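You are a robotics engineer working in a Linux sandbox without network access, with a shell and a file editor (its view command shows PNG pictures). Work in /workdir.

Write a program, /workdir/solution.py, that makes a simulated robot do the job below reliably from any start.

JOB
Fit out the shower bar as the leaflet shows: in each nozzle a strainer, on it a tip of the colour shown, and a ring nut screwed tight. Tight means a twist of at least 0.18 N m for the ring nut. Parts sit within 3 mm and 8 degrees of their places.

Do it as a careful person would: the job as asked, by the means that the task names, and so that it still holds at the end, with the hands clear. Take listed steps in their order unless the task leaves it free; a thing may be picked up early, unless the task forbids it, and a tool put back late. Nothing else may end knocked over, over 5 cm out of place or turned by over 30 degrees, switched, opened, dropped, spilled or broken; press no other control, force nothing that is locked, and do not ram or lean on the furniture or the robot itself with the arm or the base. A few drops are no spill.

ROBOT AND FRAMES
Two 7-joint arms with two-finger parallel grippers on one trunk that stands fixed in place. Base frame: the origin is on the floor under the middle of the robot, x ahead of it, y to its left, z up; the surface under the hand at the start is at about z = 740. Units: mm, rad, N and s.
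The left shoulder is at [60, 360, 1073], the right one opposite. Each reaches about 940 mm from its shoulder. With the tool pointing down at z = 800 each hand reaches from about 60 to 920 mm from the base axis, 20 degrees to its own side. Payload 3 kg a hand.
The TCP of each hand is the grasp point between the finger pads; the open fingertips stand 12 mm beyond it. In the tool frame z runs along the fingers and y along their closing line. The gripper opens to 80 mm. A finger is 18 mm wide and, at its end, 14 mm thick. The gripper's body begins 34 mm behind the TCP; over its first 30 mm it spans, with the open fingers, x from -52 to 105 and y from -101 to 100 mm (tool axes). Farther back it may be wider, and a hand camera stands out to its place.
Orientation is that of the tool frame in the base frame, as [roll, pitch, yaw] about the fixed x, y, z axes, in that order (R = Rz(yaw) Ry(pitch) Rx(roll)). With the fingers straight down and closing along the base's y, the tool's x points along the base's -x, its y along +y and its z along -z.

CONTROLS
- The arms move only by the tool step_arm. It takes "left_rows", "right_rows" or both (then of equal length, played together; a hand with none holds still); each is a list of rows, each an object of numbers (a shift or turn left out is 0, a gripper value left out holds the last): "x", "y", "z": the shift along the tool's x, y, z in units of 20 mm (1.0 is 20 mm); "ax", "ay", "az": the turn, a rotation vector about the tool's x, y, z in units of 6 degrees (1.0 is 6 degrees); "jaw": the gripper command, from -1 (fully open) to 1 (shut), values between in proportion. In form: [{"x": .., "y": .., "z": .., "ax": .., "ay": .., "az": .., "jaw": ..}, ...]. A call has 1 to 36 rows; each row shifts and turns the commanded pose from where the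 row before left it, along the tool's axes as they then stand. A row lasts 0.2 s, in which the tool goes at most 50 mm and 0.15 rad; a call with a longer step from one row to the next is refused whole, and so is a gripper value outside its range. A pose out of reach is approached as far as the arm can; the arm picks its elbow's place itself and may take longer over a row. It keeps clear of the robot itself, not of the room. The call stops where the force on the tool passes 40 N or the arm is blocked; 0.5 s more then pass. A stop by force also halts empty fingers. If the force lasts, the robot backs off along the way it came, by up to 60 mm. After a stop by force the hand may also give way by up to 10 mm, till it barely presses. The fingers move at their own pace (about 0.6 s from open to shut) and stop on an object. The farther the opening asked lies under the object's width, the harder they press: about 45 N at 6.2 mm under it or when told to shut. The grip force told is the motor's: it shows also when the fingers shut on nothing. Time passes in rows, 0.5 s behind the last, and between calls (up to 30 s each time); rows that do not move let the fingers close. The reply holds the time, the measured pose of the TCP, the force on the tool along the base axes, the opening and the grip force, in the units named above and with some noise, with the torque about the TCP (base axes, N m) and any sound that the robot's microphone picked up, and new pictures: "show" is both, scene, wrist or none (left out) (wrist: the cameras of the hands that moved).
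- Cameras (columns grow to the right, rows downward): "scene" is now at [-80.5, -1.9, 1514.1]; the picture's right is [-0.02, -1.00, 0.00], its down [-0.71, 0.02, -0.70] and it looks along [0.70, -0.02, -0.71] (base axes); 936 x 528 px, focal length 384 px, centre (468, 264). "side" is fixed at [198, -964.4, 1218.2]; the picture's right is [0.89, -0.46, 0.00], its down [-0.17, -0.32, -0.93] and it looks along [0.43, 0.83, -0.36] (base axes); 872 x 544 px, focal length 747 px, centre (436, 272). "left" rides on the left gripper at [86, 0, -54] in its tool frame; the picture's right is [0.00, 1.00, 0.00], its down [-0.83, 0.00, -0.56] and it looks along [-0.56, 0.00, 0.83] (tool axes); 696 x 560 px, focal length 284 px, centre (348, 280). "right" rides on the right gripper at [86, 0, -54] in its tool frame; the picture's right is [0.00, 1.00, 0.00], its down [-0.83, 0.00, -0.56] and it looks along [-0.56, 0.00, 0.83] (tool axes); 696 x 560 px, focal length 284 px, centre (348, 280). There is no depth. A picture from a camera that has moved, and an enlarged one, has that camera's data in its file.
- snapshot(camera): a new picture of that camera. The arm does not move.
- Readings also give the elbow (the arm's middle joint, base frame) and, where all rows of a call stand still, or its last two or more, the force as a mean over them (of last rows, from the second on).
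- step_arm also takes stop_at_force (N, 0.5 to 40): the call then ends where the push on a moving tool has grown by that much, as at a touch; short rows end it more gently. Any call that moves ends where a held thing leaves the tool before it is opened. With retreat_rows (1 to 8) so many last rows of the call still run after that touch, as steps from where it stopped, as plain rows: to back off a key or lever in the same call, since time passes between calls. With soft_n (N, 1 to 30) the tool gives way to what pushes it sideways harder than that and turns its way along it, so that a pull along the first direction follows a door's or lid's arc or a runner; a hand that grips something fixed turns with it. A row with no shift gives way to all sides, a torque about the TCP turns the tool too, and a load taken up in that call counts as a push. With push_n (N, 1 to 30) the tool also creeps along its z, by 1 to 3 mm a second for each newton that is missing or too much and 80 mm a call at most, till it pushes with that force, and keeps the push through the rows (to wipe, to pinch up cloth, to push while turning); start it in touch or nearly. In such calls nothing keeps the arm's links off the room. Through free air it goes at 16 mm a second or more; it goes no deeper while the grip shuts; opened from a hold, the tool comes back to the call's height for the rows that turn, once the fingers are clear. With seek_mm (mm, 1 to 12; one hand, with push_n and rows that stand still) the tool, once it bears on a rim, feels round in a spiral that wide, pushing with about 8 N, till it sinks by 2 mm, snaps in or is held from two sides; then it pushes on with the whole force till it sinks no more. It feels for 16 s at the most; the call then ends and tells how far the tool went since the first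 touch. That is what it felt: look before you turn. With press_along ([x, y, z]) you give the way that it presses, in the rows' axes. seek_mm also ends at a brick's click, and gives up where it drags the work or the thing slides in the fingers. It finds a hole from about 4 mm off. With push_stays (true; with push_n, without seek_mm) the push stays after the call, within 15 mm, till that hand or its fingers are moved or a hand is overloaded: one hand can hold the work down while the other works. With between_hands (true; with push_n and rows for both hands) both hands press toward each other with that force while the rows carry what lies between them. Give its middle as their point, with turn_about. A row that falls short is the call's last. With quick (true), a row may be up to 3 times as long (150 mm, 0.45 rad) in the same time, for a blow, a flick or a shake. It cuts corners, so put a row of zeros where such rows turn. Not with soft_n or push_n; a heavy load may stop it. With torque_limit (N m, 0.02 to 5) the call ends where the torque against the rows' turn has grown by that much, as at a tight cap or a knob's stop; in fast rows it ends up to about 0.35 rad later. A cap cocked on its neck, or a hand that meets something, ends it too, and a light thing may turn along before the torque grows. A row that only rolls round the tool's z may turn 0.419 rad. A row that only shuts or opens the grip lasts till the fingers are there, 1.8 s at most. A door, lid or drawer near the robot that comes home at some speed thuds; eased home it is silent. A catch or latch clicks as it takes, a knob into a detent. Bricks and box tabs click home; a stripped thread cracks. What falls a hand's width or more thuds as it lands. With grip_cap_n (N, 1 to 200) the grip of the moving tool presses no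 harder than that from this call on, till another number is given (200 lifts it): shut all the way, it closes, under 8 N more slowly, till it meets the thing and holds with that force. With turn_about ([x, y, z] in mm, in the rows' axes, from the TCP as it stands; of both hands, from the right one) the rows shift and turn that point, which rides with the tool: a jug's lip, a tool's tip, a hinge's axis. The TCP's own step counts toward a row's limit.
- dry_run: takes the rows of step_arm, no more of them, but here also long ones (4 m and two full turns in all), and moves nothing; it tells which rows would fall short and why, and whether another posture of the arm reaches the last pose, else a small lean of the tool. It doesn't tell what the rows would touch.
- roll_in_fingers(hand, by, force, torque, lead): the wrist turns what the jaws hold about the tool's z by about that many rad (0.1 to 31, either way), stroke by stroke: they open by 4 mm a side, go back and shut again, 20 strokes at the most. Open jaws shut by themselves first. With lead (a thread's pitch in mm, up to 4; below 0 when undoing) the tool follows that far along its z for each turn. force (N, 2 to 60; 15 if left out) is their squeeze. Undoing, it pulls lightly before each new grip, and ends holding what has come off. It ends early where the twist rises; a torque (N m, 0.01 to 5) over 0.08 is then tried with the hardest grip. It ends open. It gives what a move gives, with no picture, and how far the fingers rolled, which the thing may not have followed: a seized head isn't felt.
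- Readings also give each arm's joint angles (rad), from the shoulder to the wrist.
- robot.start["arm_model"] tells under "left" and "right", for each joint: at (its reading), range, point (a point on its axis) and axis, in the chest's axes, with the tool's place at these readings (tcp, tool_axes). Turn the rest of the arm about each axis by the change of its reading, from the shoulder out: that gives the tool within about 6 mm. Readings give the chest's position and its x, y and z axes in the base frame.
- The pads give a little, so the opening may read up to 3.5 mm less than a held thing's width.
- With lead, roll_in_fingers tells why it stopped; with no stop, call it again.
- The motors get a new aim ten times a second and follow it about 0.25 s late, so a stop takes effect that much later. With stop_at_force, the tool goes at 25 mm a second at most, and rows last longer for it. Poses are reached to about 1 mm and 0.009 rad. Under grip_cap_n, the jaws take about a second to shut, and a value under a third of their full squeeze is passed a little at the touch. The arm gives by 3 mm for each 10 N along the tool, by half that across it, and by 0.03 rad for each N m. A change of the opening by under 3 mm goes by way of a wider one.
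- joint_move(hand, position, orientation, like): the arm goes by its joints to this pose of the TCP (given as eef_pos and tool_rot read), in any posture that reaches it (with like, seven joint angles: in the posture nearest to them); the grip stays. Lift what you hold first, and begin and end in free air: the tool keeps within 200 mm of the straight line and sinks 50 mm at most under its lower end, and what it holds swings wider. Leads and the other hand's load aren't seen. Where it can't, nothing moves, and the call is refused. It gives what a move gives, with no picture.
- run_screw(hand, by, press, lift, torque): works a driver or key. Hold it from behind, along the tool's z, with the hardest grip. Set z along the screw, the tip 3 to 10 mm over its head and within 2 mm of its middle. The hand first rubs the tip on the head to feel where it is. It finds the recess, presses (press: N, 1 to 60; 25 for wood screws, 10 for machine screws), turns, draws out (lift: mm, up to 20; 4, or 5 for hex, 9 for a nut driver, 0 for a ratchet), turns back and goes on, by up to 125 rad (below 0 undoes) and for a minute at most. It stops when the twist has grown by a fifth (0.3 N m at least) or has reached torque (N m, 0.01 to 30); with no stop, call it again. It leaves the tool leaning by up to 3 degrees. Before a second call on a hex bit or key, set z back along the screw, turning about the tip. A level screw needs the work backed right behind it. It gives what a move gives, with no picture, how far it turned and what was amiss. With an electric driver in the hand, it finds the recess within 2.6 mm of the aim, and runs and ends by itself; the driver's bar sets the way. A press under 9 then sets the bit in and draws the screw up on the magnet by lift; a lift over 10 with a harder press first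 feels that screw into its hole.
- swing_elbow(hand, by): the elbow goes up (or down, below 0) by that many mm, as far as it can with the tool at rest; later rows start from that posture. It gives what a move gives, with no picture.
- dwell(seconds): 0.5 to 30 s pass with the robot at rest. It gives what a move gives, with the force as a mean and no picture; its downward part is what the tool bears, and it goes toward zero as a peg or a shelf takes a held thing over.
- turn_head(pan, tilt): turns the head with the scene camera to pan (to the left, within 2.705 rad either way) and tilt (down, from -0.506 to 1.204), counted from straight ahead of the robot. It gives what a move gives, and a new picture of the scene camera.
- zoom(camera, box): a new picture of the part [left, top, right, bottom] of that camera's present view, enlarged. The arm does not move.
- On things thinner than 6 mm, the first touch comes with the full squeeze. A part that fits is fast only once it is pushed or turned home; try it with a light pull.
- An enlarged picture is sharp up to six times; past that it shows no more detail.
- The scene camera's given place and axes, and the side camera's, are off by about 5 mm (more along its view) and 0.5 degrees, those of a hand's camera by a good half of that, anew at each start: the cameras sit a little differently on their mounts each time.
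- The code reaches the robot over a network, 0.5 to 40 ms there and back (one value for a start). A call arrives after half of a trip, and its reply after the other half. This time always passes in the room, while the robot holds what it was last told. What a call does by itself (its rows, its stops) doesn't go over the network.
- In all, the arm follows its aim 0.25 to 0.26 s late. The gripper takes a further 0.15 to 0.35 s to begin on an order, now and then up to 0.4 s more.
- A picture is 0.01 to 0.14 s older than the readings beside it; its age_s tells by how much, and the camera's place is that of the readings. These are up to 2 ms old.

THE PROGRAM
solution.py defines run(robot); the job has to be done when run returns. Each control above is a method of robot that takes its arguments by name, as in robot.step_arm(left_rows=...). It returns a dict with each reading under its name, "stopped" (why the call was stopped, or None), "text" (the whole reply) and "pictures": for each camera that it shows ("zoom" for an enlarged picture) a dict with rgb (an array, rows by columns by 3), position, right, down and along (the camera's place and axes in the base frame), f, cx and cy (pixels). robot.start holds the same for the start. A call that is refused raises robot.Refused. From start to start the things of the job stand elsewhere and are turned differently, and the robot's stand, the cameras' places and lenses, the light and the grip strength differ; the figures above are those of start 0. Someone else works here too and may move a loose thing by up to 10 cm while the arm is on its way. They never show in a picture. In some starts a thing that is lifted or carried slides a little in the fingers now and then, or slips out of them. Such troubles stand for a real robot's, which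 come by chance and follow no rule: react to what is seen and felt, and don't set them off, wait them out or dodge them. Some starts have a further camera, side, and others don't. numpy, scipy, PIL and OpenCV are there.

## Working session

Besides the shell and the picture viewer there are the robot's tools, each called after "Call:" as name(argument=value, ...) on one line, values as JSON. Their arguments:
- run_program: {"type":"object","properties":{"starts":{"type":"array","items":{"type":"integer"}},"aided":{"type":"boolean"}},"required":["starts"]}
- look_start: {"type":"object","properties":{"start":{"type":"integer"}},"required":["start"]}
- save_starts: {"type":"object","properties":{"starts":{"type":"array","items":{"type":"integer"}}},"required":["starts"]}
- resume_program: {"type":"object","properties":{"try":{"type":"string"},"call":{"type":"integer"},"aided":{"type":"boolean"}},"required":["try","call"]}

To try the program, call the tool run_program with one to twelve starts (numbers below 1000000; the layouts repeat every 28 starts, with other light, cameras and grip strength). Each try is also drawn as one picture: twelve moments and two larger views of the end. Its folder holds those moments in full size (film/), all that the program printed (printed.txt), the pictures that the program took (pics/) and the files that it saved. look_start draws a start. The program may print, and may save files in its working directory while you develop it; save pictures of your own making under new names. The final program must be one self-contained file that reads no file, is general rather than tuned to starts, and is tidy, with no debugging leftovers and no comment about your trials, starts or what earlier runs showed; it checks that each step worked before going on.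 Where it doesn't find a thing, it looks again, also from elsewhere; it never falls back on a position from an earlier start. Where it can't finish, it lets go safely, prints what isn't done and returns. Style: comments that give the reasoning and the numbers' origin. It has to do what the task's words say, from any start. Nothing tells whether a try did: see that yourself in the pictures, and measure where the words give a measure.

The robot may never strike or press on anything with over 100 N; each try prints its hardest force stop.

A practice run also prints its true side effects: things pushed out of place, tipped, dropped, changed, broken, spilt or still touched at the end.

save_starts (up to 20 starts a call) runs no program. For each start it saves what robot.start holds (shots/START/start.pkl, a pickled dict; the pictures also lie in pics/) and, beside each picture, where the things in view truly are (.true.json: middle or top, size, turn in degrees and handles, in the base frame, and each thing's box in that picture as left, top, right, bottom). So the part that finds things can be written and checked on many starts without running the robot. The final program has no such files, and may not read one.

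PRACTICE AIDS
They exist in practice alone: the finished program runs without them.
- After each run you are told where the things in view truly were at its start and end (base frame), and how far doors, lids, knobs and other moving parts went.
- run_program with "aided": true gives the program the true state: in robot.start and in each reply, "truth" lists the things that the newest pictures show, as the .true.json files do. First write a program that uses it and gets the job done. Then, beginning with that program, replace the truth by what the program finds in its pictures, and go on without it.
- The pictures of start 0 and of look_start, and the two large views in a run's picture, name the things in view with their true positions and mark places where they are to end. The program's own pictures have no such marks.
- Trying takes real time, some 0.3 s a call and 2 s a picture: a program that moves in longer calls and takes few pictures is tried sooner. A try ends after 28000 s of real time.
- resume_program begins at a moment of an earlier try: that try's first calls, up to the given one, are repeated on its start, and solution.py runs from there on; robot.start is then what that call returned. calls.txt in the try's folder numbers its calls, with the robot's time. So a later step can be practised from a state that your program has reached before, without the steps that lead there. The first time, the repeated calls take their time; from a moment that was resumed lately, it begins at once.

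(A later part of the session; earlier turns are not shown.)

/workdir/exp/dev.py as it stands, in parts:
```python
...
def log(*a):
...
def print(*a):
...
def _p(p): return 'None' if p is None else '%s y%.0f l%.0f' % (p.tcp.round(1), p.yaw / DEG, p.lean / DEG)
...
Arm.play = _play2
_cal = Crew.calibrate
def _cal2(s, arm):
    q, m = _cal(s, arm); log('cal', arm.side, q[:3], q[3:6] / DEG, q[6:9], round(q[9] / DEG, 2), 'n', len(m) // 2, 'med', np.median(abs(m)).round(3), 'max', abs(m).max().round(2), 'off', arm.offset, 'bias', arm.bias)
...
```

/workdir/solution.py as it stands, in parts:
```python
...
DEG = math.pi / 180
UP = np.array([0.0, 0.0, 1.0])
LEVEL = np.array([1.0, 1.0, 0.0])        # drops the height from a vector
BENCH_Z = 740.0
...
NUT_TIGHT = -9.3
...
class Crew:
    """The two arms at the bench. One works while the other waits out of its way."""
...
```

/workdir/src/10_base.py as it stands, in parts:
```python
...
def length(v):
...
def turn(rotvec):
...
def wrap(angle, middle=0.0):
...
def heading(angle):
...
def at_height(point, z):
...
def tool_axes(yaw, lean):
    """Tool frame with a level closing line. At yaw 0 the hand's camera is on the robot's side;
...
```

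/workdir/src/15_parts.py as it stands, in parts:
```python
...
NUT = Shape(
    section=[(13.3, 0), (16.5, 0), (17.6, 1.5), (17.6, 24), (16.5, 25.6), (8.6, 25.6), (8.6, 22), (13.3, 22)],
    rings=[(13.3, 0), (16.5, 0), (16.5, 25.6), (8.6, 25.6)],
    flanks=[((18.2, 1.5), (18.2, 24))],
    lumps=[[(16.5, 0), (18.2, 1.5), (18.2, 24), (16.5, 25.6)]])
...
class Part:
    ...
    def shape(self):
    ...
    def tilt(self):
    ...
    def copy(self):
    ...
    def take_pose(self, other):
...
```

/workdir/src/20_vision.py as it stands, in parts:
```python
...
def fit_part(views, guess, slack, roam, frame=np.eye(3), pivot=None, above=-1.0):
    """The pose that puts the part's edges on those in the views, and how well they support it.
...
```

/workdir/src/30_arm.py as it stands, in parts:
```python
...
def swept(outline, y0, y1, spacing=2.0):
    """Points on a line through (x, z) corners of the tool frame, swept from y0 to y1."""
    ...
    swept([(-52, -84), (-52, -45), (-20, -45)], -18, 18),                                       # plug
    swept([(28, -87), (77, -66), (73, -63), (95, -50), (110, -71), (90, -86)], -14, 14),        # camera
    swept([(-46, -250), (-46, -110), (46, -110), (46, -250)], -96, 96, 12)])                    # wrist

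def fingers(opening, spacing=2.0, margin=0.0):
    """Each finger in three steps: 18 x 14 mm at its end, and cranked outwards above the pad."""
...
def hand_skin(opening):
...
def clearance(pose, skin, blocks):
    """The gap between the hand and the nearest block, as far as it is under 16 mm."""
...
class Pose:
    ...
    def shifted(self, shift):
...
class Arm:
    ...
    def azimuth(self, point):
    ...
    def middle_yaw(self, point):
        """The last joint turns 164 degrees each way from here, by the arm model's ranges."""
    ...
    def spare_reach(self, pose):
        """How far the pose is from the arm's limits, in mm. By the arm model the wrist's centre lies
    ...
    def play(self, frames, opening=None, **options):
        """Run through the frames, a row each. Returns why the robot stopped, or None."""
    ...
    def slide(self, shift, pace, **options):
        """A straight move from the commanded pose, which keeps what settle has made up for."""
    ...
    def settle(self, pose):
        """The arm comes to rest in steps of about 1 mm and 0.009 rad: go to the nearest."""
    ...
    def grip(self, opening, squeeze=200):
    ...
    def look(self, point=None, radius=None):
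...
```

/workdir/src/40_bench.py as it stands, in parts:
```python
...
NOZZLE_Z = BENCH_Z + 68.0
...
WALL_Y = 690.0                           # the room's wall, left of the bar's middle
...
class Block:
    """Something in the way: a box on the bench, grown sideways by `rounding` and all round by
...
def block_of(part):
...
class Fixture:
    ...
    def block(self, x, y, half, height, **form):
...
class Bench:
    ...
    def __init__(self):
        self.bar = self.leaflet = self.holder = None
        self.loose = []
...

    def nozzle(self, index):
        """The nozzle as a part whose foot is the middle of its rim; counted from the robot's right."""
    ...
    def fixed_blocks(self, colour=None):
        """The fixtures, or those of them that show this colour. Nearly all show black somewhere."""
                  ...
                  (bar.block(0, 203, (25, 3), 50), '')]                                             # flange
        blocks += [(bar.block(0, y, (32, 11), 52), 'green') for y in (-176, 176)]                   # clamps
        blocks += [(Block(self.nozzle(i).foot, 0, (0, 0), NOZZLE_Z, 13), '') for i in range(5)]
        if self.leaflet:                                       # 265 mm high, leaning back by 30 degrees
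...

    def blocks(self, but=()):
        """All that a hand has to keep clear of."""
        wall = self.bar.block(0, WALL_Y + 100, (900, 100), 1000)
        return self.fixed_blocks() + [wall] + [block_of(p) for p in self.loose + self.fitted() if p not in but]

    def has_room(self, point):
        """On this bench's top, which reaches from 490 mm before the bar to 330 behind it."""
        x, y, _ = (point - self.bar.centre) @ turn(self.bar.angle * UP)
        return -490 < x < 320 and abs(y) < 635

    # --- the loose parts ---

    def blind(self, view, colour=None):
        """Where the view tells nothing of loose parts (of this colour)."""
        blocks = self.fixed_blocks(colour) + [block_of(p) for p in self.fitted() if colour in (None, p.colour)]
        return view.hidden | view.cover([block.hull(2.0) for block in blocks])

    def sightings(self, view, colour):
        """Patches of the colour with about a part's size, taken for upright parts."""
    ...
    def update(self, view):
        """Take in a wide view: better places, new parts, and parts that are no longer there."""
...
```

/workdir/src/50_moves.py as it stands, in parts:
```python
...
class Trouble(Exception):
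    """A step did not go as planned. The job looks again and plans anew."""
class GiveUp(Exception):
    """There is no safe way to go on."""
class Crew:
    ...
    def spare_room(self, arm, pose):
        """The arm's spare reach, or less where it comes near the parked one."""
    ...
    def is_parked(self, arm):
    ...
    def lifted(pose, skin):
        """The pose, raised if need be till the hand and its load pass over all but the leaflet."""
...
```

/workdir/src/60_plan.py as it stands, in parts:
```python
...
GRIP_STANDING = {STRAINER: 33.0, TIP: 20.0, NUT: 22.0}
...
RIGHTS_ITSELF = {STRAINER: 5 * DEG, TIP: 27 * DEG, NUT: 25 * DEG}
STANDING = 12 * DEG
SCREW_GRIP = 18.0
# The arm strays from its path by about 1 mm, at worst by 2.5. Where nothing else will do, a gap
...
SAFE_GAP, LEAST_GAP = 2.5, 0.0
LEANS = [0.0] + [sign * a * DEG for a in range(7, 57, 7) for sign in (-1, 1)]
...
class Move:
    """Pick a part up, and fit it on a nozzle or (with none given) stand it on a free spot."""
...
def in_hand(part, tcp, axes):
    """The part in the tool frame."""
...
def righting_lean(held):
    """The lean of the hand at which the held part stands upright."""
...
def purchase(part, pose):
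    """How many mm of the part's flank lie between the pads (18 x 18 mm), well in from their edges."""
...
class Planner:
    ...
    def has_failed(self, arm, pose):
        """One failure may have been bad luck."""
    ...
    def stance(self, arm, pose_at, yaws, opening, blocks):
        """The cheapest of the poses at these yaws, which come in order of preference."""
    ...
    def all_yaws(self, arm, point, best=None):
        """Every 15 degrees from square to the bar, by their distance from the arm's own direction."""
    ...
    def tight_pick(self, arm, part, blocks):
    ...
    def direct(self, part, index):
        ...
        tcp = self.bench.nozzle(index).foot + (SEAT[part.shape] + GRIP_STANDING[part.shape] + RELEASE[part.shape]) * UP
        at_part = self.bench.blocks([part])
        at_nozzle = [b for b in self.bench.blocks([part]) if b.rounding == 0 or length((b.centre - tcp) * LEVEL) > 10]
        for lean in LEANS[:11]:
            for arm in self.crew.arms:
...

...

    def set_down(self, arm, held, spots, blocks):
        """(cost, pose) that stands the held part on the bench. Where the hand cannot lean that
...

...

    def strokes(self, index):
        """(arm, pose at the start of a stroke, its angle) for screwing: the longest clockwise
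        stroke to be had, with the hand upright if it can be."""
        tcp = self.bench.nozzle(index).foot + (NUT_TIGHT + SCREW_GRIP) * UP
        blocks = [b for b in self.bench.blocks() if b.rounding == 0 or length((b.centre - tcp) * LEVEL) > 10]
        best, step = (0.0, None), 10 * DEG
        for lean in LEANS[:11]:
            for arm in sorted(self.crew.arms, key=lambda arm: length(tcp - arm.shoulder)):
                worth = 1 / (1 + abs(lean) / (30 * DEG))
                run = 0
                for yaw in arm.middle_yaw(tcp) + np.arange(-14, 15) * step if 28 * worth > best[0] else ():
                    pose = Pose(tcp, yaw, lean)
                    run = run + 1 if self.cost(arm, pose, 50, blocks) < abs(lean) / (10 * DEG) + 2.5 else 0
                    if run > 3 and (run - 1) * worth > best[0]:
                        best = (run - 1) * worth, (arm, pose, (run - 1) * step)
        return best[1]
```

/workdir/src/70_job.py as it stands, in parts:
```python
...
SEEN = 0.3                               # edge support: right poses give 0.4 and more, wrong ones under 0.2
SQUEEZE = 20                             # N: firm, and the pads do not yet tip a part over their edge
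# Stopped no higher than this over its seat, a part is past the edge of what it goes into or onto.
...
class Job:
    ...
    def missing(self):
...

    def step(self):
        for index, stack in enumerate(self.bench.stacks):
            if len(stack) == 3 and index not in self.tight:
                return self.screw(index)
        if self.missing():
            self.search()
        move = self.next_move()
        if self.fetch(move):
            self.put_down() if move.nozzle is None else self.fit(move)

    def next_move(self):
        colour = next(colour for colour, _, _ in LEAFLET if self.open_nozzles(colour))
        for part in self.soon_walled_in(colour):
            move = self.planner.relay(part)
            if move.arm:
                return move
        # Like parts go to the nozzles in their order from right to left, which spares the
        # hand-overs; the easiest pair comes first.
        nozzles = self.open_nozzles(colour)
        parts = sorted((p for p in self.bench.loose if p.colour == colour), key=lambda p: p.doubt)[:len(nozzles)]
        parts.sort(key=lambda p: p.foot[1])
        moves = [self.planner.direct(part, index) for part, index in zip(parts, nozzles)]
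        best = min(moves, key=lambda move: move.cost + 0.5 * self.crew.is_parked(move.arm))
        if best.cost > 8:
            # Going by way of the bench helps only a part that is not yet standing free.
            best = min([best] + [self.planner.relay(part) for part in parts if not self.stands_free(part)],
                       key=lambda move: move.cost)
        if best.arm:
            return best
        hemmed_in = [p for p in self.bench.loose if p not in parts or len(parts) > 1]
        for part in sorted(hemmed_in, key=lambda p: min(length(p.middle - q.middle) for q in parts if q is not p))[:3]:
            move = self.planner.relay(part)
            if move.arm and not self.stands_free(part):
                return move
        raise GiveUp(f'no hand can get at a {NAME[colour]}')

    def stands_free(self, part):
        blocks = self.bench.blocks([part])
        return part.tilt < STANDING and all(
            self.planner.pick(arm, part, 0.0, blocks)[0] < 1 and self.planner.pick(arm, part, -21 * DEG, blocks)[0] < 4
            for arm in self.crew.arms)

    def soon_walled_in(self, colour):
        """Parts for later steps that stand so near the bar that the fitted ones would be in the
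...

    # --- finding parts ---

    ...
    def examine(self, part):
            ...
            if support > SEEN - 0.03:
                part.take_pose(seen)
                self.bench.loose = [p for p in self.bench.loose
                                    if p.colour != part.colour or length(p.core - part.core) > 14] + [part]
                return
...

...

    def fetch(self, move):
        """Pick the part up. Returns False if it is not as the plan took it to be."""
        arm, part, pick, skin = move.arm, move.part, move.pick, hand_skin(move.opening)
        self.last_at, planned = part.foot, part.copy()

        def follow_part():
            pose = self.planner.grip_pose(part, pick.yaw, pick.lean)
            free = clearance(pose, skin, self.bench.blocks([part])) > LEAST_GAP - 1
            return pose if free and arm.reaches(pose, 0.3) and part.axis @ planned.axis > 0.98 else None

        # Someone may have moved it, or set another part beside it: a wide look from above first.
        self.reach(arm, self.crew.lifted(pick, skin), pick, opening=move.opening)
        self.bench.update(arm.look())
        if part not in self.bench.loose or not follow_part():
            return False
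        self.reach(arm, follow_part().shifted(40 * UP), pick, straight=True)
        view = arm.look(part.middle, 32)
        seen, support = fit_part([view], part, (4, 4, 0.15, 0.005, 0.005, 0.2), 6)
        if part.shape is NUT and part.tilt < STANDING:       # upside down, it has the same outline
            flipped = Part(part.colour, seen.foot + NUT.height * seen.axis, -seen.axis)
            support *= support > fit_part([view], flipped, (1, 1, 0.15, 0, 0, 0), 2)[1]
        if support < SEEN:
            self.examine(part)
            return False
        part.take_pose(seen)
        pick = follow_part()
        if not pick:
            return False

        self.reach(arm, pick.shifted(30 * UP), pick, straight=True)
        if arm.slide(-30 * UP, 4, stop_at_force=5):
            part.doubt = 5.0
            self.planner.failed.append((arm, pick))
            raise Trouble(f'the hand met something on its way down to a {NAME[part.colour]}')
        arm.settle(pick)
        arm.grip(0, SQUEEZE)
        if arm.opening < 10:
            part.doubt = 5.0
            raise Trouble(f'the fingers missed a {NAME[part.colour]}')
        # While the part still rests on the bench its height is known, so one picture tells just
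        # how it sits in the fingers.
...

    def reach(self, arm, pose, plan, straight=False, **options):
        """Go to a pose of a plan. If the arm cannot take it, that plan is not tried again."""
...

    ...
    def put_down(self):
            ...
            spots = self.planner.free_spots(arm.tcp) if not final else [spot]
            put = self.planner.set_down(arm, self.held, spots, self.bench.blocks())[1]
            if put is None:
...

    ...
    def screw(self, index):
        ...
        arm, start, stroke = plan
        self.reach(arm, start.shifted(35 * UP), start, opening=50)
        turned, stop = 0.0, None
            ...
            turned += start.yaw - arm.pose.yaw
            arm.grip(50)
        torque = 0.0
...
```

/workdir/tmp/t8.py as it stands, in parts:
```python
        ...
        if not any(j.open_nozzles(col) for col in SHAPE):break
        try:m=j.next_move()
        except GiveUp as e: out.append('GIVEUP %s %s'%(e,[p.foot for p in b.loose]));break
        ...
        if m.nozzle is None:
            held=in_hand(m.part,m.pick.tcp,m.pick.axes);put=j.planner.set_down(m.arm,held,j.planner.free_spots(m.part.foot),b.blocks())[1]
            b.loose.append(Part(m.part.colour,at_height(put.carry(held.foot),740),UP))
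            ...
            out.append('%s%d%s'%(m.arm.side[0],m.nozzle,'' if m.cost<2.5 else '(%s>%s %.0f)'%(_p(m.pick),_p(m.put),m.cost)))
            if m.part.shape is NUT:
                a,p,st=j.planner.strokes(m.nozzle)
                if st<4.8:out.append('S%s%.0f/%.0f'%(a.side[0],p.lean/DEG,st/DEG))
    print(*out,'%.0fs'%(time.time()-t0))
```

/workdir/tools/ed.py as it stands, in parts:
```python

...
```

View /workdir/tmp/m.jpg

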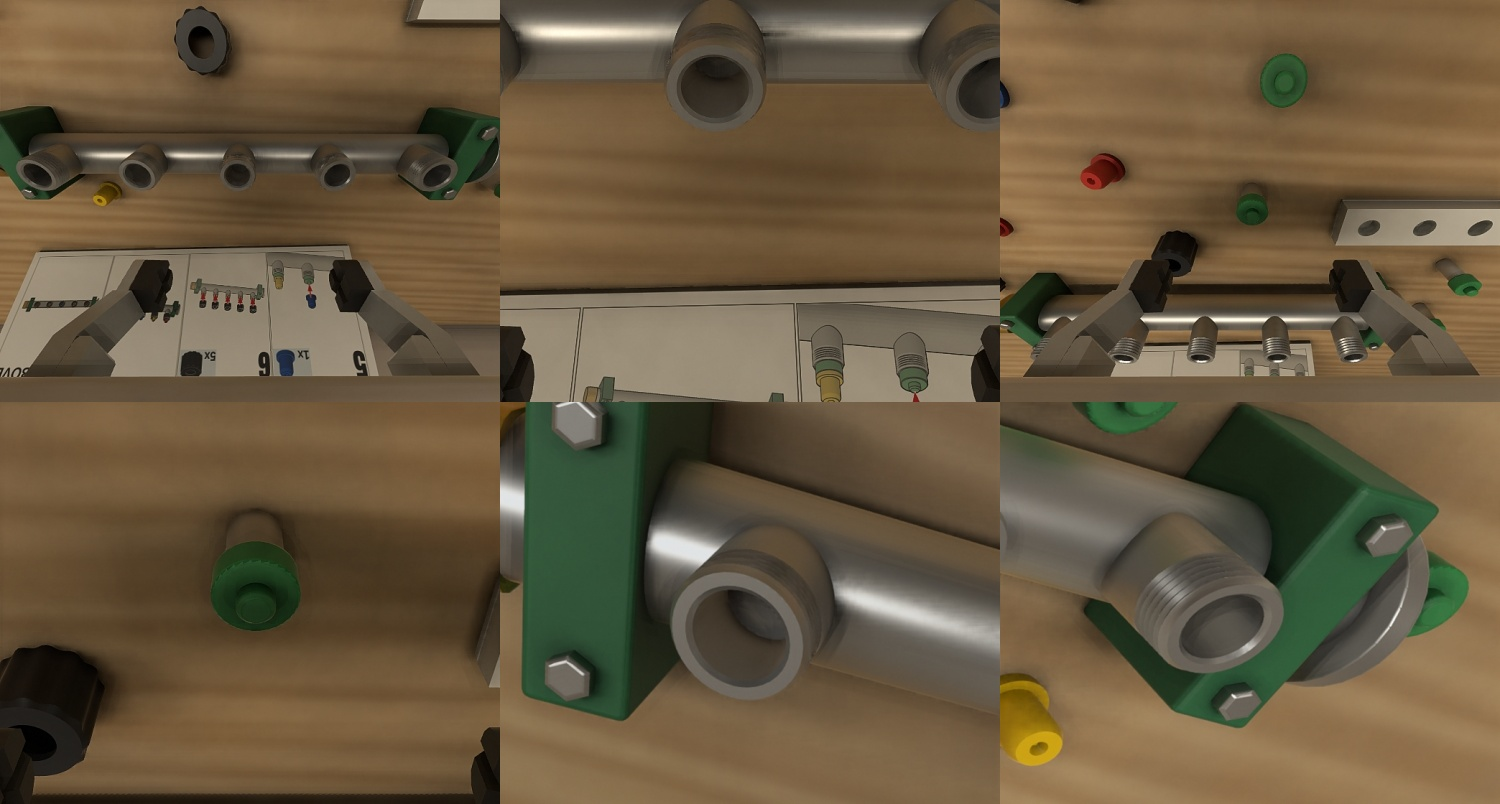

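```bash
cd /workdir && python3 - <<'EOF'
exec(open('tools/ed.py').read())
sub('src/30_arm.py','''    swept([(28, -87), (77, -66), (73, -63), (95, -50), (110, -71), (90, -86)], -14, 14),        # camera
''','''    swept([(28, -87), (77, -66)], -6, 6),                                                       # stalk
    swept([(73, -63), (95, -50), (110, -71), (90, -86)], -14, 14),                              # camera
''')
sub('src/40_bench.py','''        blocks += [(bar.block(0, y, (32, 11), 52), 'green') for y in (-176, 176)]                   # clamps
''','''        for y in (-176, 176):                                                                       # clamps, bolts
            blocks += [(bar.block(0, y, (32, 11), 48), 'green'), (bar.block(0, y, (25, 0), 52, rounding=5), '')]
''')
sub('src/40_bench.py','''    def blocks(self, but=()):
        """All that a hand has to keep clear of."""
        wall = self.bar.block(0, WALL_Y + 100, (900, 100), 1000)
        return self.fixed_blocks() + [wall] + [block_of(p) for p in self.loose + self.fitted() if p not in but]
''','''    def blocks(self, but=()):
        """All that a hand has to keep clear of."""
        wall = self.bar.block(0, WALL_Y + 100, (900, 100), 1000)
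        return self.fixed_blocks() + [wall] + [block_of(p) for p in self.loose + self.fitted() if p not in but]

    def blocks_round(self, index, but=()):
        """The same for work on one nozzle."""
        foot = self.nozzle(index).foot
        return [block for block in self.blocks(but) if not block.rounding or length((block.centre - foot) * LEVEL) > 10]

    def way_out(self, part):
        """The shift that draws a part out from under the bulge of the pipe and its ends."""
        rim = (part.hoops(part.shape.section) - self.bar.centre) @ turn(self.bar.angle * UP)
        side = math.copysign(1, rim[:, 0].mean())
        under = rim[(rim[:, 1] > -220) & (rim[:, 1] < 208) & (rim[:, 2] < 25)]
        depth = (np.where(under[:, 1] > 198, 27, 21) - side * under[:, 0]).max(initial=0)
        return side * depth * heading(self.bar.angle) * (abs(rim[:, 0].mean()) > 15)
''')
sub('src/60_plan.py','''        at_part = self.bench.blocks([part])
        at_nozzle = [b for b in self.bench.blocks([part]) if b.rounding == 0 or length((b.centre - tcp) * LEVEL) > 10]
''','''        at_part, at_nozzle = self.bench.blocks([part]), self.bench.blocks_round(index, [part])
''')
sub('src/60_plan.py','''        blocks = [b for b in self.bench.blocks() if b.rounding == 0 or length((b.centre - tcp) * LEVEL) > 10]
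''','''        blocks = self.bench.blocks_round(index)
''')
between('src/60_plan.py','    def set_down(','    def strokes(','''    def set_down(self, arm, held, pose, spots, blocks):
        """(cost, pose) that stands the held part on the bench, for a hand now at `pose`. Where the
        hand cannot lean that far, the part is laid on its side, to be stood up with a new grip."""
        hoops, upright = held.hoops(held.shape.section), righting_lean(held)
        options = []                     # (extra cost, lean)
        if abs(held.axis[1]) < math.sin(15 * DEG):
            for short in np.arange(0, RIGHTS_ITSELF[held.shape], 2 * DEG):
                options.append((short / (3 * DEG), upright - math.copysign(short, upright)))
            flat = upright - math.copysign(90 * DEG, upright)
            options += [(15 + short / (5 * DEG), flat - math.copysign(short, flat))
                        for short in np.arange(0, 26, 5) * DEG]
        else:                            # held end to end or askew: it is put down as it lay
            options = [(15.0, pose.lean)]
        best = math.inf, None
        for extra, lean in options:
            for spot in spots:
                def pose_at(yaw):
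                    axes = tool_axes(yaw, lean)
                    return Pose(at_height(spot - axes @ held.middle, BENCH_Z - (hoops @ axes[2]).min()), yaw, lean)
                if abs(lean) < 65 * DEG and extra + abs(lean) / (10 * DEG) < best[0]:
                    # Fingers that point away from the robot leave the wrist the most play.
                    easiest = pose.yaw if abs(lean) < 22 * DEG or abs(lean - pose.lean) < 10 * DEG else (
                        arm.azimuth(spot) - (lean < 0) * arm.sign * math.pi)
                    cost, put = self.stance(arm, pose_at, self.all_yaws(arm, spot, easiest), 56, blocks)
                    best = (cost + extra, put) if cost + extra < best[0] else best
        return best

    def relay(self, part):
        """To a free spot, where either hand can take it afresh; a fallen part is stood up on the
        way. For that the fingers close across it, and the hand then tips over by the part's tilt."""
        best = Move(math.inf, None, part, None, 0)
        blocks, spots = self.bench.blocks([part]), self.free_spots(part.foot, [part])
        arms = [arm for arm in self.crew.arms if length(part.middle - arm.shoulder) < 965]

        def consider(arm, cost, pick, opening):
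            nonlocal best
            cost += 7 + length(part.foot - arm.shoulder) / 1000
            if cost < best.cost:
                cost += self.set_down(arm, in_hand(part, pick.tcp, pick.axes), pick, spots, blocks)[0]
                best = Move(cost, arm, part, pick, opening) if cost < best.cost else best

        lying = STANDING < part.tilt < math.pi - STANDING
        bearing = math.atan2(part.axis[1], part.axis[0])
        for lean in np.arange(-52, 29, 4) * DEG if part.tilt > STANDING else LEANS[:7]:
            for arm in arms:
                yaws = [wrap(bearing + k * math.pi, arm.middle_yaw(part.foot)) for k in (0, 1)]
                for choice in ([yaw] for yaw in yaws) if lying else [None]:
                    if 7 + abs(lean) / (10 * DEG) < best.cost:
                        consider(arm, *self.pick(arm, part, lean, blocks, choice))
        if best.cost > (11 if part.tilt < STANDING else 40):
            for arm in arms:
                consider(arm, *self.tight_pick(arm, part, blocks))
        return best

''')
between('src/70_job.py','    def step(self):','    def stands_free','''    def step(self):
        for index, stack in enumerate(self.bench.stacks):
            if len(stack) == 3 and index not in self.tight:
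                return self.screw(index)
        if self.missing():
            self.search()
        awkward = [part for part in self.bench.loose if self.is_awkward(part)]
        for part in awkward:             # every mm counts there
            if part.doubt > 1:
                return self.examine(part)
        move = self.next_move(awkward)
        if self.fetch(move):
            self.put_down() if move.nozzle is None else self.fit(move)

    def is_awkward(self, part):
        """Has it fallen, or will no plain grip do for it once the nozzles are filled?"""
        nozzles = [self.bench.nozzle(i).foot for i in range(5)]
        fitted = [Block(at, 0, (0, 0), NOZZLE_Z + height, radius) for at in nozzles for height, radius in ((31, 9), (21, 19))]
        return part.tilt > STANDING or not self.planner.can_pick(part, self.bench.fixed_blocks() + fitted)

    def next_move(self, awkward):
        # Awkward parts are brought into the open first, while the bar is still low.
        for part in awkward:
            move = self.planner.relay(part)
            if move.arm:
                return move
        # Like parts go to the nozzles in their order from right to left, which spares hand-overs.
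        colour = next(colour for colour, _, _ in LEAFLET if self.open_nozzles(colour))
        nozzles = self.open_nozzles(colour)
        parts = sorted((p for p in self.bench.loose if p.colour == colour), key=lambda p: p.doubt)[:len(nozzles)]
        parts.sort(key=lambda p: p.foot[1])
        moves = [self.planner.direct(part, index) for part, index in zip(parts, nozzles)]
        best = min(moves, key=lambda move: move.cost + 0.5 * self.crew.is_parked(move.arm))
        if best.cost > 8:
            # Going by way of the bench helps only a part that is not yet standing free.
            best = min([best] + [self.planner.relay(p) for p in parts if p not in awkward and not self.stands_free(p)],
                       key=lambda move: move.cost)
        if best.arm:
            return best
        # Perhaps a neighbour is in the way.
        for part in self.bench.loose:
            if any(0 < length(part.middle - other.middle) < 70 for other in parts):
                move = self.planner.relay(part)
                if move.arm:
                    return move
        raise GiveUp(f'no hand can get at a {NAME[colour]}')

''')
between('src/70_job.py','    def soon_walled_in','    # --- finding parts','')
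sub('src/70_job.py','''                part.take_pose(seen)
                self.bench.loose = [p''','''                part.take_pose(seen)
                part.doubt = EXAMINED
                self.bench.loose = [p''')
sub('src/70_job.py','SQUEEZE = 20 ','EXAMINED = 0.2                           # mm of doubt left after a close look from two sides\nSQUEEZE = 20 ')
between('src/70_job.py','    def fetch(self','    def reach(self','''    def fetch(self, move):
        """Pick the part up. Returns False if it is not as the plan took it to be."""
        arm, part, skin = move.arm, move.part, hand_skin(move.opening)
        self.last_at, planned = part.foot, part.copy()

        def follow_part():
            """The planned grip, shifted to where the part is now, if it can still be had."""
            pose = move.pick.shifted((part.middle - planned.middle) * LEVEL)
            gap, was = (clearance(p, skin, self.bench.blocks([part])) for p in (pose, move.pick))
            free = gap > min(SAFE_GAP, was) - 1 and arm.spare_reach(pose) > 0.5
            return pose if free and part.axis @ planned.axis > 0.98 else None

        # Someone may have moved it, or set another part beside it: a wide look from above first.
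        self.reach(arm, self.crew.lifted(move.pick, skin), move.pick, opening=move.opening)
        self.bench.update(arm.look())
        if part not in self.bench.loose or not follow_part():
            return False
        self.reach(arm, follow_part().shifted(40 * UP), move.pick, straight=True)
        view = arm.look(part.middle, 32)
        seen, support = fit_part([view], part, (4, 4, 0.15, 0.005, 0.005, 0.2), 6)
        if part.shape is NUT and part.tilt < STANDING:       # upside down, it has the same outline
            flipped = Part(part.colour, seen.foot + NUT.height * seen.axis, -seen.axis)
            support *= support > fit_part([view], flipped, (1, 1, 0.15, 0, 0, 0), 2)[1]
        # From this pose the bar may hide the part; then what was seen from elsewhere has to do.
        if part.doubt > EXAMINED or (support > SEEN and length(seen.middle - part.middle) > 1.5):
            if support < SEEN:
                self.examine(part)
                return False
            part.take_pose(seen)
        pick = follow_part()
        if not pick:
            return False

        self.reach(arm, pick.shifted(30 * UP), move.pick, straight=True)
        arm.settle(pick.shifted(30 * UP))
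        # After a touch near the end of the way, the pads may still have enough of the part.
        if not arm.slide(-30 * UP, 4, stop_at_force=5):
            arm.settle(pick)
        if purchase(part, arm.pose) > 1:
            arm.grip(0, SQUEEZE)
        if not 10 < arm.opening < move.opening - 3:
            part.doubt = 5.0
            self.planner.failed.append((arm, pick))
            arm.grip(move.opening)
            raise Trouble(f'the fingers got no hold of a {NAME[part.colour]}')
        # While the part still rests on the bench its height is known, so one picture tells just
        # how it sits in the fingers.
        view = arm.look(part.middle, 32)
        seen, support = fit_part([view], part, (1.5, 1.5, 0.15, 0.02, 0.02, 0.15), 3)
        self.held, self.carrier = in_hand(seen if support > SEEN else part, view.hand_tcp, view.hand_axes), arm
        self.bench.loose.remove(part)
        way_out = self.bench.way_out(part)
        if (way_out.any() and arm.slide(way_out + UP, 2)) or arm.slide(20 * UP, 5):
            raise Trouble(f'the {NAME[part.colour]} did not come up')
        return True

''')
sub('src/70_job.py','self.holder','self.carrier',0)
sub('src/70_job.py','self.planner.set_down(arm, self.held, spots,','self.planner.set_down(arm, self.held, arm.pose, spots,')
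sub('tmp/t8.py','j.next_move()','j.next_move([p for p in b.loose if j.is_awkward(p)])')
sub('tmp/t8.py','set_down(m.arm,held,','set_down(m.arm,held,m.pick,')
sub('tmp/t8.py',"            if m.part.shape is NUT:\n","            if m.part.shape is NUT:\n                b.stacks[m.nozzle][2].foot[2]-=4\n")
sub('tmp/t8.py',"print(*out,'%.0fs'%(time.time()-t0))","print(*out,'%.0fs'%(time.time()-t0),flush=True)")
EOF
(python3 tmp/t8.py 0 1 2 3 4 5 6 > tmp/a.txt 2>&1 &  python3 tmp/t8.py 12 7 8 9 10 11 13 > tmp/b.txt 2>&1; wait); cat tmp/a.txt tmp/b.txt | cut -c1-600
```

```text
2.220446049250313e-16
start 0 15: Rred[ 822. -215.](y0 l0 9) r0 r1 l4 l3 l2(y-15 l14>y-30 l14 4) r0 l4 r1 r3 r2 r0 r1 l4 r2 r3 Sr7/170 2s
start 1 15: r0 r1 r2 l4 l3(y-15 l14>y-30 l14 4) r0 l4 r1 r3 r2 r0 r1 r3 r2 r4 2s
start 2 15: Rblu[ 747. -147.](y180 l-6 15) r0 r1 l4 l3 l2(y-15 l14>y-30 l14 4) r0 l4 r1 r3 r2 r0 r2 l4 r1 l3(y-15 l21>y-30 l21 5) Sr7/170 21s
start 3 15: Rgre[738. 246.](y-0 l5 9) Rred[723.  75.](y-180 l0 9) l4 l3 l2 l1 r0 r0 l4 l3 r1(y15 l14>y30 l14 4) l2 l4 l3 r0 l2 r1(y0 l14>y30 l14 4) 11s
start 4 15: Ryel[736. -35.](y-180 l-7 11) Rgre[ 736. -188.](y180 l-0 9) Rbla[ 947. -316.](y187 l-43 18) r0 r1 l4 l3 l2(y30 l14>y-30 l14 4) r0 l4 r1 r3 r2 r0 r1 r2 l4 r3 Sr7/170 10s
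start 5 15: Rbla[ 824. -112.](y0 l7 9) r0 r2 l4 r1 l3(y-15 l14>y-30 l14 4) r0 r4 r1 r3 r2 r0 r1 r2 r3 l4 2s
start 6 15: Rblu[ 822. -113.](y5 l3 9) r1 l3 r2 l4 r0 l4 r0 l3 r1(y30 l0>y15 l0 7) r2 r0 l4 r1 r2 r3(y15 l14>y30 l14 4) 10s
2.220446049250313e-16
start 12 15: Traceback (most recent call last):
  File "/workdir/tmp/t8.py", line 38, in <module>
    a,p,st=j.planner.strokes(m.nozzle)
    ^^^^^^
TypeError: cannot unpack non-iterable NoneType object
```

```bash
cd /workdir && python3 - <<'EOF'
exec(open('tools/ed.py').read())
between('src/60_plan.py','    def strokes(',None,'''    def strokes(self, index):
        """(arm, pose at the start of a stroke, its angle) for screwing: the longest clockwise
        stroke to be had, with the hand upright if it can be."""
        tcp = self.bench.nozzle(index).foot + (NUT_TIGHT + GRIP_STANDING[NUT]) * UP
        blocks, skin = self.bench.blocks_round(index), hand_skin(SCREW_OPENING)
        best, step = (0.0, None), 7 * DEG
        for lean in LEANS[:11]:
            for arm in sorted(self.crew.arms, key=lambda arm: length(tcp - arm.shoulder)):
                worth, run = 1 / (1 + abs(lean) / (30 * DEG)), 0
                for yaw in arm.middle_yaw(tcp) + np.arange(-20, 21) * step if 40 * worth > best[0] else ():
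                    pose = Pose(tcp, yaw, lean)
                    free = (self.crew.spare_room(arm, pose) > 6 and not self.has_failed(arm, pose)
                            and clearance(pose, skin, blocks) > SAFE_GAP + 1)
                    run = run + 1 if free else 0
                    if run > 3 and (run - 1) * worth > best[0]:
                        best = (run - 1) * worth, (arm, pose, (run - 1) * step)
        return best[1]
''')
sub('src/60_plan.py','SCREW_GRIP = 18.0','SCREW_OPENING = 47')
sub('src/70_job.py','opening=50','opening=SCREW_OPENING')
sub('src/70_job.py','arm.grip(50)','arm.grip(SCREW_OPENING)',0)
EOF
(python3 tmp/t8.py 12 7 8  > tmp/a.txt 2>&1 &  python3 tmp/t8.py 9 10 11 13 > tmp/b.txt 2>&1; wait); cat tmp/a.txt tmp/b.txt | cut -c1-700
```

```text
2.220446049250313e-16
start 12 15: Rgre[785.  45.](y0 l7 10) Rred[889.  94.](y8 l33 33) Rbla[896. -71.](y10 l35 34) r0 r1 r2 r3(y45 l14>y30 l14 4) l4(y-90 l7>y-15 l7 6) r0 l4 r1 r3(y30 l14>y30 l14 4) r2(y0 l7>y15 l7 3) r0 r1 l4 Sl14/133 r2 Sr14/133 r3(y0 l14>y30 l14 4) Sr28/105 14s
start 7 15: Rgre[740.  14.](y-180 l-5 9) Rred[736. -43.](y-180 l-7 11) Rbla[822. -37.](y0 l14 11) r0 l4 l3 l2(y-90 l14>y-30 l14 4) l1(y-30 l28>y-30 l28 7) r0 l4 r1 r3 l2(y-15 l14>y-30 l14 4) r0 r1 r2 l4 l3 10s
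start 8 15: Rbla[815. -53.](y1 l8 11) l4 r0 l2 l3 r1 l4 r0 l3 r1 l2 l4 r0 r1 l3 r2 8s
2.220446049250313e-16
start 9 15: Ryel[742.  10.](y-170 l-12 18) Rgre[821.  20.](y-3 l15 11) Rblu[ 721. -188.](y180 l0 9) Rbla[ 811. -190.](y0 l0 11) r0 r1 r2 r3 l4 r0 l4 r1 r3 r2 r0 r2 l4 r3 r1(y0 l14>y0 l14 4) 29s
start 10 15: Ryel[863.   2.](y184 l-37 23) Rgre[819.  34.](y-0 l14 11) Rbla[726. -92.](y173 l-0 8) l4 r0 l2 l3 r1 r0 l4 l3 r1(y0 l7>y30 l7 3) l2 l4 r0 l3 r1 r2 28s
start 11 15: Rred[725.  -9.](y180 l0 9) Rgre[742.  71.](y-0 l5 10) Ryel[814.  -2.](y-0 l15 19) r0 l4 r1 l3 l2 l4 r0 r1 l3 r2 r0 l4 r1 r2 r3(y0 l14>y30 l14 5) 17s
start 13 15: Rred[ 851. -159.](y-16 l9 10) Rblu[ 741. -128.](y180 l-5 10) r0 r1 r2 l4 l3(y-15 l21>y-30 l21 5) r4 r0 r3 r1 r2 r0 r3 r1 r4 r2 20s
```

```bash
cd /workdir && python3 - <<'EOF'
exec(open('tools/ed.py').read())
sub('exp/dev.py',"_cal = Crew.calibrate\n","""_route = Crew.route
def _route2(s, arm, goal, **k):
    try: return _route(s, arm, goal, **k)
    finally:
        e = np.array(arm.reply[arm.side + '_elbow']) - arm.shoulder; w = arm.tcp - 207 * arm.axes[:, 2]
        log('route', arm.side[0], _p(goal), 'err', (arm.tcp - goal.tcp).round(1), 'q', np.array(arm.reply[arm.side + '_joint angles']).round(1), 'elb %.0f' % (e @ heading(arm.azimuth(w) + math.pi / 2)))
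Crew.route = _route2
_cal = Crew.calibrate
""")
EOF
cat src/*.py exp/dev.py > solution.py
```

```text
(no output)
```

Call:
run_program(starts=[1,0], aided=true)

```text
start 1: the program ran to its end; ended at 1517 s after 985 calls; force stops 0; side effects: none; picture: runs/013_start1/film.png
truly, at the start (base frame, mm): nozzle strainer middle [718.0, 113.0, 758.0], turned -118.0 degrees; nozzle tip middle [628.0, -276.0, 751.0], turned -133.0 degrees; nozzle strainer middle [607.0, -137.0, 758.0], turned 107.0 degrees; nozzle tip middle [559.0, -74.0, 751.0], turned -8.0 degrees; nozzle strainer middle [646.0, -69.0, 758.0], turned -49.0 degrees; nozzle tip middle [681.0, -159.0, 751.0], turned 88.0 degrees; nozzle strainer middle [787.0, 129.0, 758.0], turned 69.0 degrees; nozzle tip middle [645.0, -576.0, 751.0], turned -178.0 degrees; nozzle strainer middle [706.0, -25.0, 758.0], turned 113.0 degrees; nozzle tip middle [716.0, -393.0, 751.0], turned 121.0 degrees; ring nut middle [601.0, -476.0, 753.0], turned 9.0 degrees; ring nut middle [692.0, -258.0, 753.0], turned 96.0 degrees; ring nut middle [664.0, -470.0, 753.0], turned 56.0 degrees; ring nut middle [508.0, -376.0, 753.0], turned 30.0 degrees; ring nut middle [801.0, -388.0, 753.0], turned 165.0 degrees; strainer holder middle [660.0, 115.0, 747.0], turned -90.0 degrees
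truly, at the end (base frame, mm): nozzle strainer middle [770.0, -50.0, 804.0], turned -134.0 degrees; nozzle tip middle [770.0, 20.0, 828.0], turned -126.0 degrees; nozzle strainer middle [770.0, -259.0, 804.0], turned 105.0 degrees; nozzle tip middle [770.0, -50.0, 828.0], turned -13.0 degrees; nozzle strainer middle [770.0, -189.0, 804.0], turned -69.0 degrees; nozzle tip middle [771.0, -120.0, 828.0], turned 85.0 degrees; nozzle strainer middle [770.0, 20.0, 804.0], turned 97.0 degrees; nozzle tip middle [770.0, -189.0, 828.0], turned -164.0 degrees; nozzle strainer middle [771.0, -119.0, 804.0], turned 127.0 degrees; nozzle tip middle [770.0, -259.0, 828.0], turned 131.0 degrees; ring nut middle [770.0, -260.0, 812.0], turned 16.0 degrees; ring nut middle [770.0, 20.0, 812.0], turned 96.0 degrees; ring nut middle [770.0, -190.0, 812.0], turned 49.0 degrees; ring nut middle [770.0, -50.0, 812.0], turned 47.0 degrees; ring nut middle [770.0, -120.0, 812.0], turned 176.0 degrees
415 nut 1 is not home: 2.0 turns, 0.06 N m
438 nut 1 is not home: 0.0 turns, 0.25 N m
455 nut 1 is not home: 0.0 turns, 0.22 N m
472 nut 1 is not home: 0.1 turns, 0.05 N m
488 nut 1 is not home: 0.1 turns, 0.13 N m
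508 nut 1 is not home: 0.0 turns, 0.17 N m
533 nut 1 is not home: 0.1 turns, 0.17 N m
553 nut 1 is not home: 0.0 turns, 0.02 N m
723 nut 2 is not home: 2.0 turns, 0.01 N m
742 nut 2 is not home: 0.0 turns, 0.15 N m
756 nut 2 is not home: 0.0 turns, 0.04 N m
776 nut 2 is not home: 0.0 turns, 0.20 N m
789 nut 2 is not home: 0.0 turns, 0.01 N m
802 nut 2 is not home: 0.0 turns, 0.10 N m
817 nut 2 is not home: 0.0 turns, 0.01 N m
830 nut 2 is not home: 0.0 turns, 0.03 N m
844 nut 2 is not home: 0.0 turns, 0.09 N m
857 nut 2 is not home: 0.0 turns, 0.13 N m
869 nut 2 is not home: -0.0 turns, 0.23 N m
990 nut 4 is not home: 2.0 turns, 0.00 N m
1011 nut 4 is not home: 0.0 turns, 0.03 N m
1028 nut 4 is not home: 0.0 turns, 0.21 N m
1144 nut 3 is not home: 2.0 turns, 0.15 N m
1166 nut 3 is not home: 0.0 turns, 0.03 N m
1184 nut 3 is not home: 0.0 turns, 0.10 N m
1198 nut 3 is not home: 0.0 turns, 0.07 N m
1211 nut 3 is not home: 0.0 turns, 0.07 N m
1225 nut 3 is not home: 0.0 turns, 0.17 N m
1354 nut 5 is not home: 2.0 turns, 0.02 N m
1377 nut 5 is not home: 0.0 turns, 0.10 N m
1396 nut 5 is not home: -0.0 turns, 0.12 N m
1414 nut 5 is not home: 0.0 turns, 0.09 N m
1434 nut 5 is not home: -0.0 turns, 0.08 N m
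1451 nut 5 is not home: 0.0 turns, 0.10 N m
1472 nut 5 is not home: 0.0 turns, 0.18 N m
1487 nut 5 is not home: 0.0 turns, 0.11 N m
1500 nut 5 is not home: 0.0 turns, 0.07 N m
1517 The shower bar is fitted out.

start 0: the program ran to its end; ended at 1793 s after 1304 calls; force stops 0; side effects: none; picture: runs/013_start0/film.png
truly, at the start (base frame, mm): nozzle strainer middle [534.0, 267.0, 758.0], turned 77.0 degrees; nozzle tip middle [669.0, -251.0, 751.0], turned 43.0 degrees; nozzle strainer middle [805.0, 192.0, 758.0], turned 105.0 degrees; nozzle tip middle [822.0, -215.0, 751.0], turned 76.0 degrees; nozzle strainer middle [721.0, 179.0, 758.0], turned 11.0 degrees; nozzle tip middle [561.0, -183.0, 751.0], turned 93.0 degrees; nozzle strainer middle [632.0, -23.0, 758.0], turned -17.0 degrees; nozzle tip middle [583.0, -389.0, 751.0], turned -26.0 degrees; nozzle strainer middle [555.0, -9.0, 758.0], turned -176.0 degrees; nozzle tip middle [612.0, -130.0, 751.0], turned 180.0 degrees; ring nut middle [745.0, -536.0, 753.0], turned 43.0 degrees; ring nut middle [505.0, -113.0, 753.0], turned -178.0 degrees; ring nut middle [694.0, -93.0, 753.0], turned 174.0 degrees; ring nut middle [750.0, -319.0, 753.0], turned 160.0 degrees; ring nut middle [662.0, -372.0, 753.0], turned -31.0 degrees; strainer holder middle [660.0, 165.0, 747.0], turned -90.0 degrees
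truly, at the end (base frame, mm): nozzle strainer middle [771.0, 71.0, 804.0], turned 74.0 degrees; nozzle tip middle [769.0, -210.0, 828.0], turned 42.0 degrees; nozzle strainer middle [770.0, 1.0, 804.0], turned 89.0 degrees; nozzle tip middle [770.0, 1.0, 828.0], turned 73.0 degrees; nozzle strainer middle [770.0, -69.0, 804.0], turned -5.0 degrees; nozzle tip middle [770.0, -69.0, 828.0], turned 107.0 degrees; nozzle strainer middle [770.0, -210.0, 804.0], turned -42.0 degrees; nozzle tip middle [770.0, -139.0, 828.0], turned -6.0 degrees; nozzle strainer middle [770.0, -139.0, 804.0], turned 169.0 degrees; nozzle tip middle [770.0, 71.0, 828.0], turned -152.0 degrees; ring nut middle [770.0, -210.0, 812.0], turned 61.0 degrees; ring nut middle [770.0, 0.0, 812.0], turned -175.0 degrees; ring nut middle [770.0, 70.0, 812.0], turned 155.0 degrees; ring nut middle [770.0, -70.0, 812.0], turned 131.0 degrees; ring nut middle [770.0, -140.0, 812.0], turned -33.0 degrees; strainer holder middle [660.0, 165.0, 747.0], turned -90.0 degrees
t home: 2.0 turns, 0.13 N m
503 nut 1 is not home: 0.0 turns, 0.06 N m
619 nut 2 is not home: 2.0 turns, 0.06 N m
637 nut 2 is not home: 0.0 turns, 0.03 N m
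651 nut 2 is not home: 0.0 turns, 0.00 N m
664 nut 2 is not home: 0.0 turns, 0.03 N m
678 nut 2 is not home: 0.0 turns, 0.01 N m
691 nut 2 is not home: 0.0 turns, 0.06 N m
707 nut 2 is not home: 0.0 turns, 0.08 N m
723 nut 2 is not home: 0.0 turns, 0.06 N m
737 nut 2 is not home: 0.0 turns, 0.02 N m
751 nut 2 is not home: 0.0 turns, 0.06 N m
766 nut 2 is not home: 0.0 turns, 0.02 N m
781 nut 2 is not home: 0.0 turns, 0.05 N m
797 nut 2 is not home: 0.0 turns, 0.03 N m
810 nut 2 is not home: 0.0 turns, 0.02 N m
828 nut 2 is not home: 0.0 turns, 0.03 N m
842 nut 2 is not home: 0.0 turns, 0.01 N m
857 nut 2 is not home: 0.0 turns, 0.06 N m
871 nut 2 is not home: 0.0 turns, 0.07 N m
886 nut 2 is not home: 0.0 turns, 0.02 N m
901 nut 2 is not home: 0.0 turns, 0.07 N m
915 nut 2 is not home: 0.0 turns, 0.06 N m
932 nut 2 is not home: 0.0 turns, 0.02 N m
946 nut 2 is not home: 0.0 turns, 0.04 N m
966 nut 2 is not home: 0.0 turns, 0.06 N m
981 nut 2 is not home: 0.0 turns, 0.03 N m
995 nut 2 is not home: 0.0 turns, 0.08 N m
1012 nut 2 is not home: 0.0 turns, 0.10 N m
1026 nut 2 is not home: 0.0 turns, 0.04 N m
1040 nut 2 is not home: 0.0 turns, 0.03 N m
1060 nut 2 is not home: 0.0 turns, 0.10 N m
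1074 nut 2 is not home: 0.0 turns, 0.06 N m
1089 nut 2 is not home: 0.0 turns, 0.03 N m
1103 nut 2 is not home: 0.0 turns, 0.20 N m
1116 nut 2 is not home: 0.0 turns, 0.11 N m
1130 nut 2 is not home: 0.0 turns, 0.11 N m
1244 nut 3 is not home: 2.0 turns, 0.04 N m
1265 nut 3 is not home: 0.0 turns, 0.09 N m
1279 nut 3 is not home: 0.0 turns, 0.02 N m
1294 nut 3 is not home: 0.0 turns, 0.12 N m
1309 nut 3 is not home: 0.0 turns, 0.18 N m
1324 nut 3 is not home: 0.0 turns, 0.12 N m
1338 nut 3 is not home: 0.0 turns, 0.11 N m
1353 nut 3 is not home: 0.0 turns, 0.25 N m
1368 nut 3 is not home: 0.0 turns, 0.03 N m
1383 nut 3 is not home: 0.0 turns, 0.25 N m
1398 nut 3 is not home: 0.0 turns, 0.11 N m
1411 nut 3 is not home: 0.0 turns, 0.00 N m
1431 nut 3 is not home: 0.0 turns, 0.10 N m
1553 nut 5 is not home: 2.0 turns, 0.16 N m
1572 nut 5 is not home: 0.0 turns, 0.13 N m
1587 nut 5 is not home: 0.0 turns, 0.18 N m
1602 nut 5 is not home: 0.0 turns, 0.06 N m
1618 nut 5 is not home: 0.0 turns, 0.01 N m
1634 nut 5 is not home: 0.0 turns, 0.06 N m
1649 nut 5 is not home: 0.0 turns, 0.18 N m
1792 The shower bar is fitted out.
```

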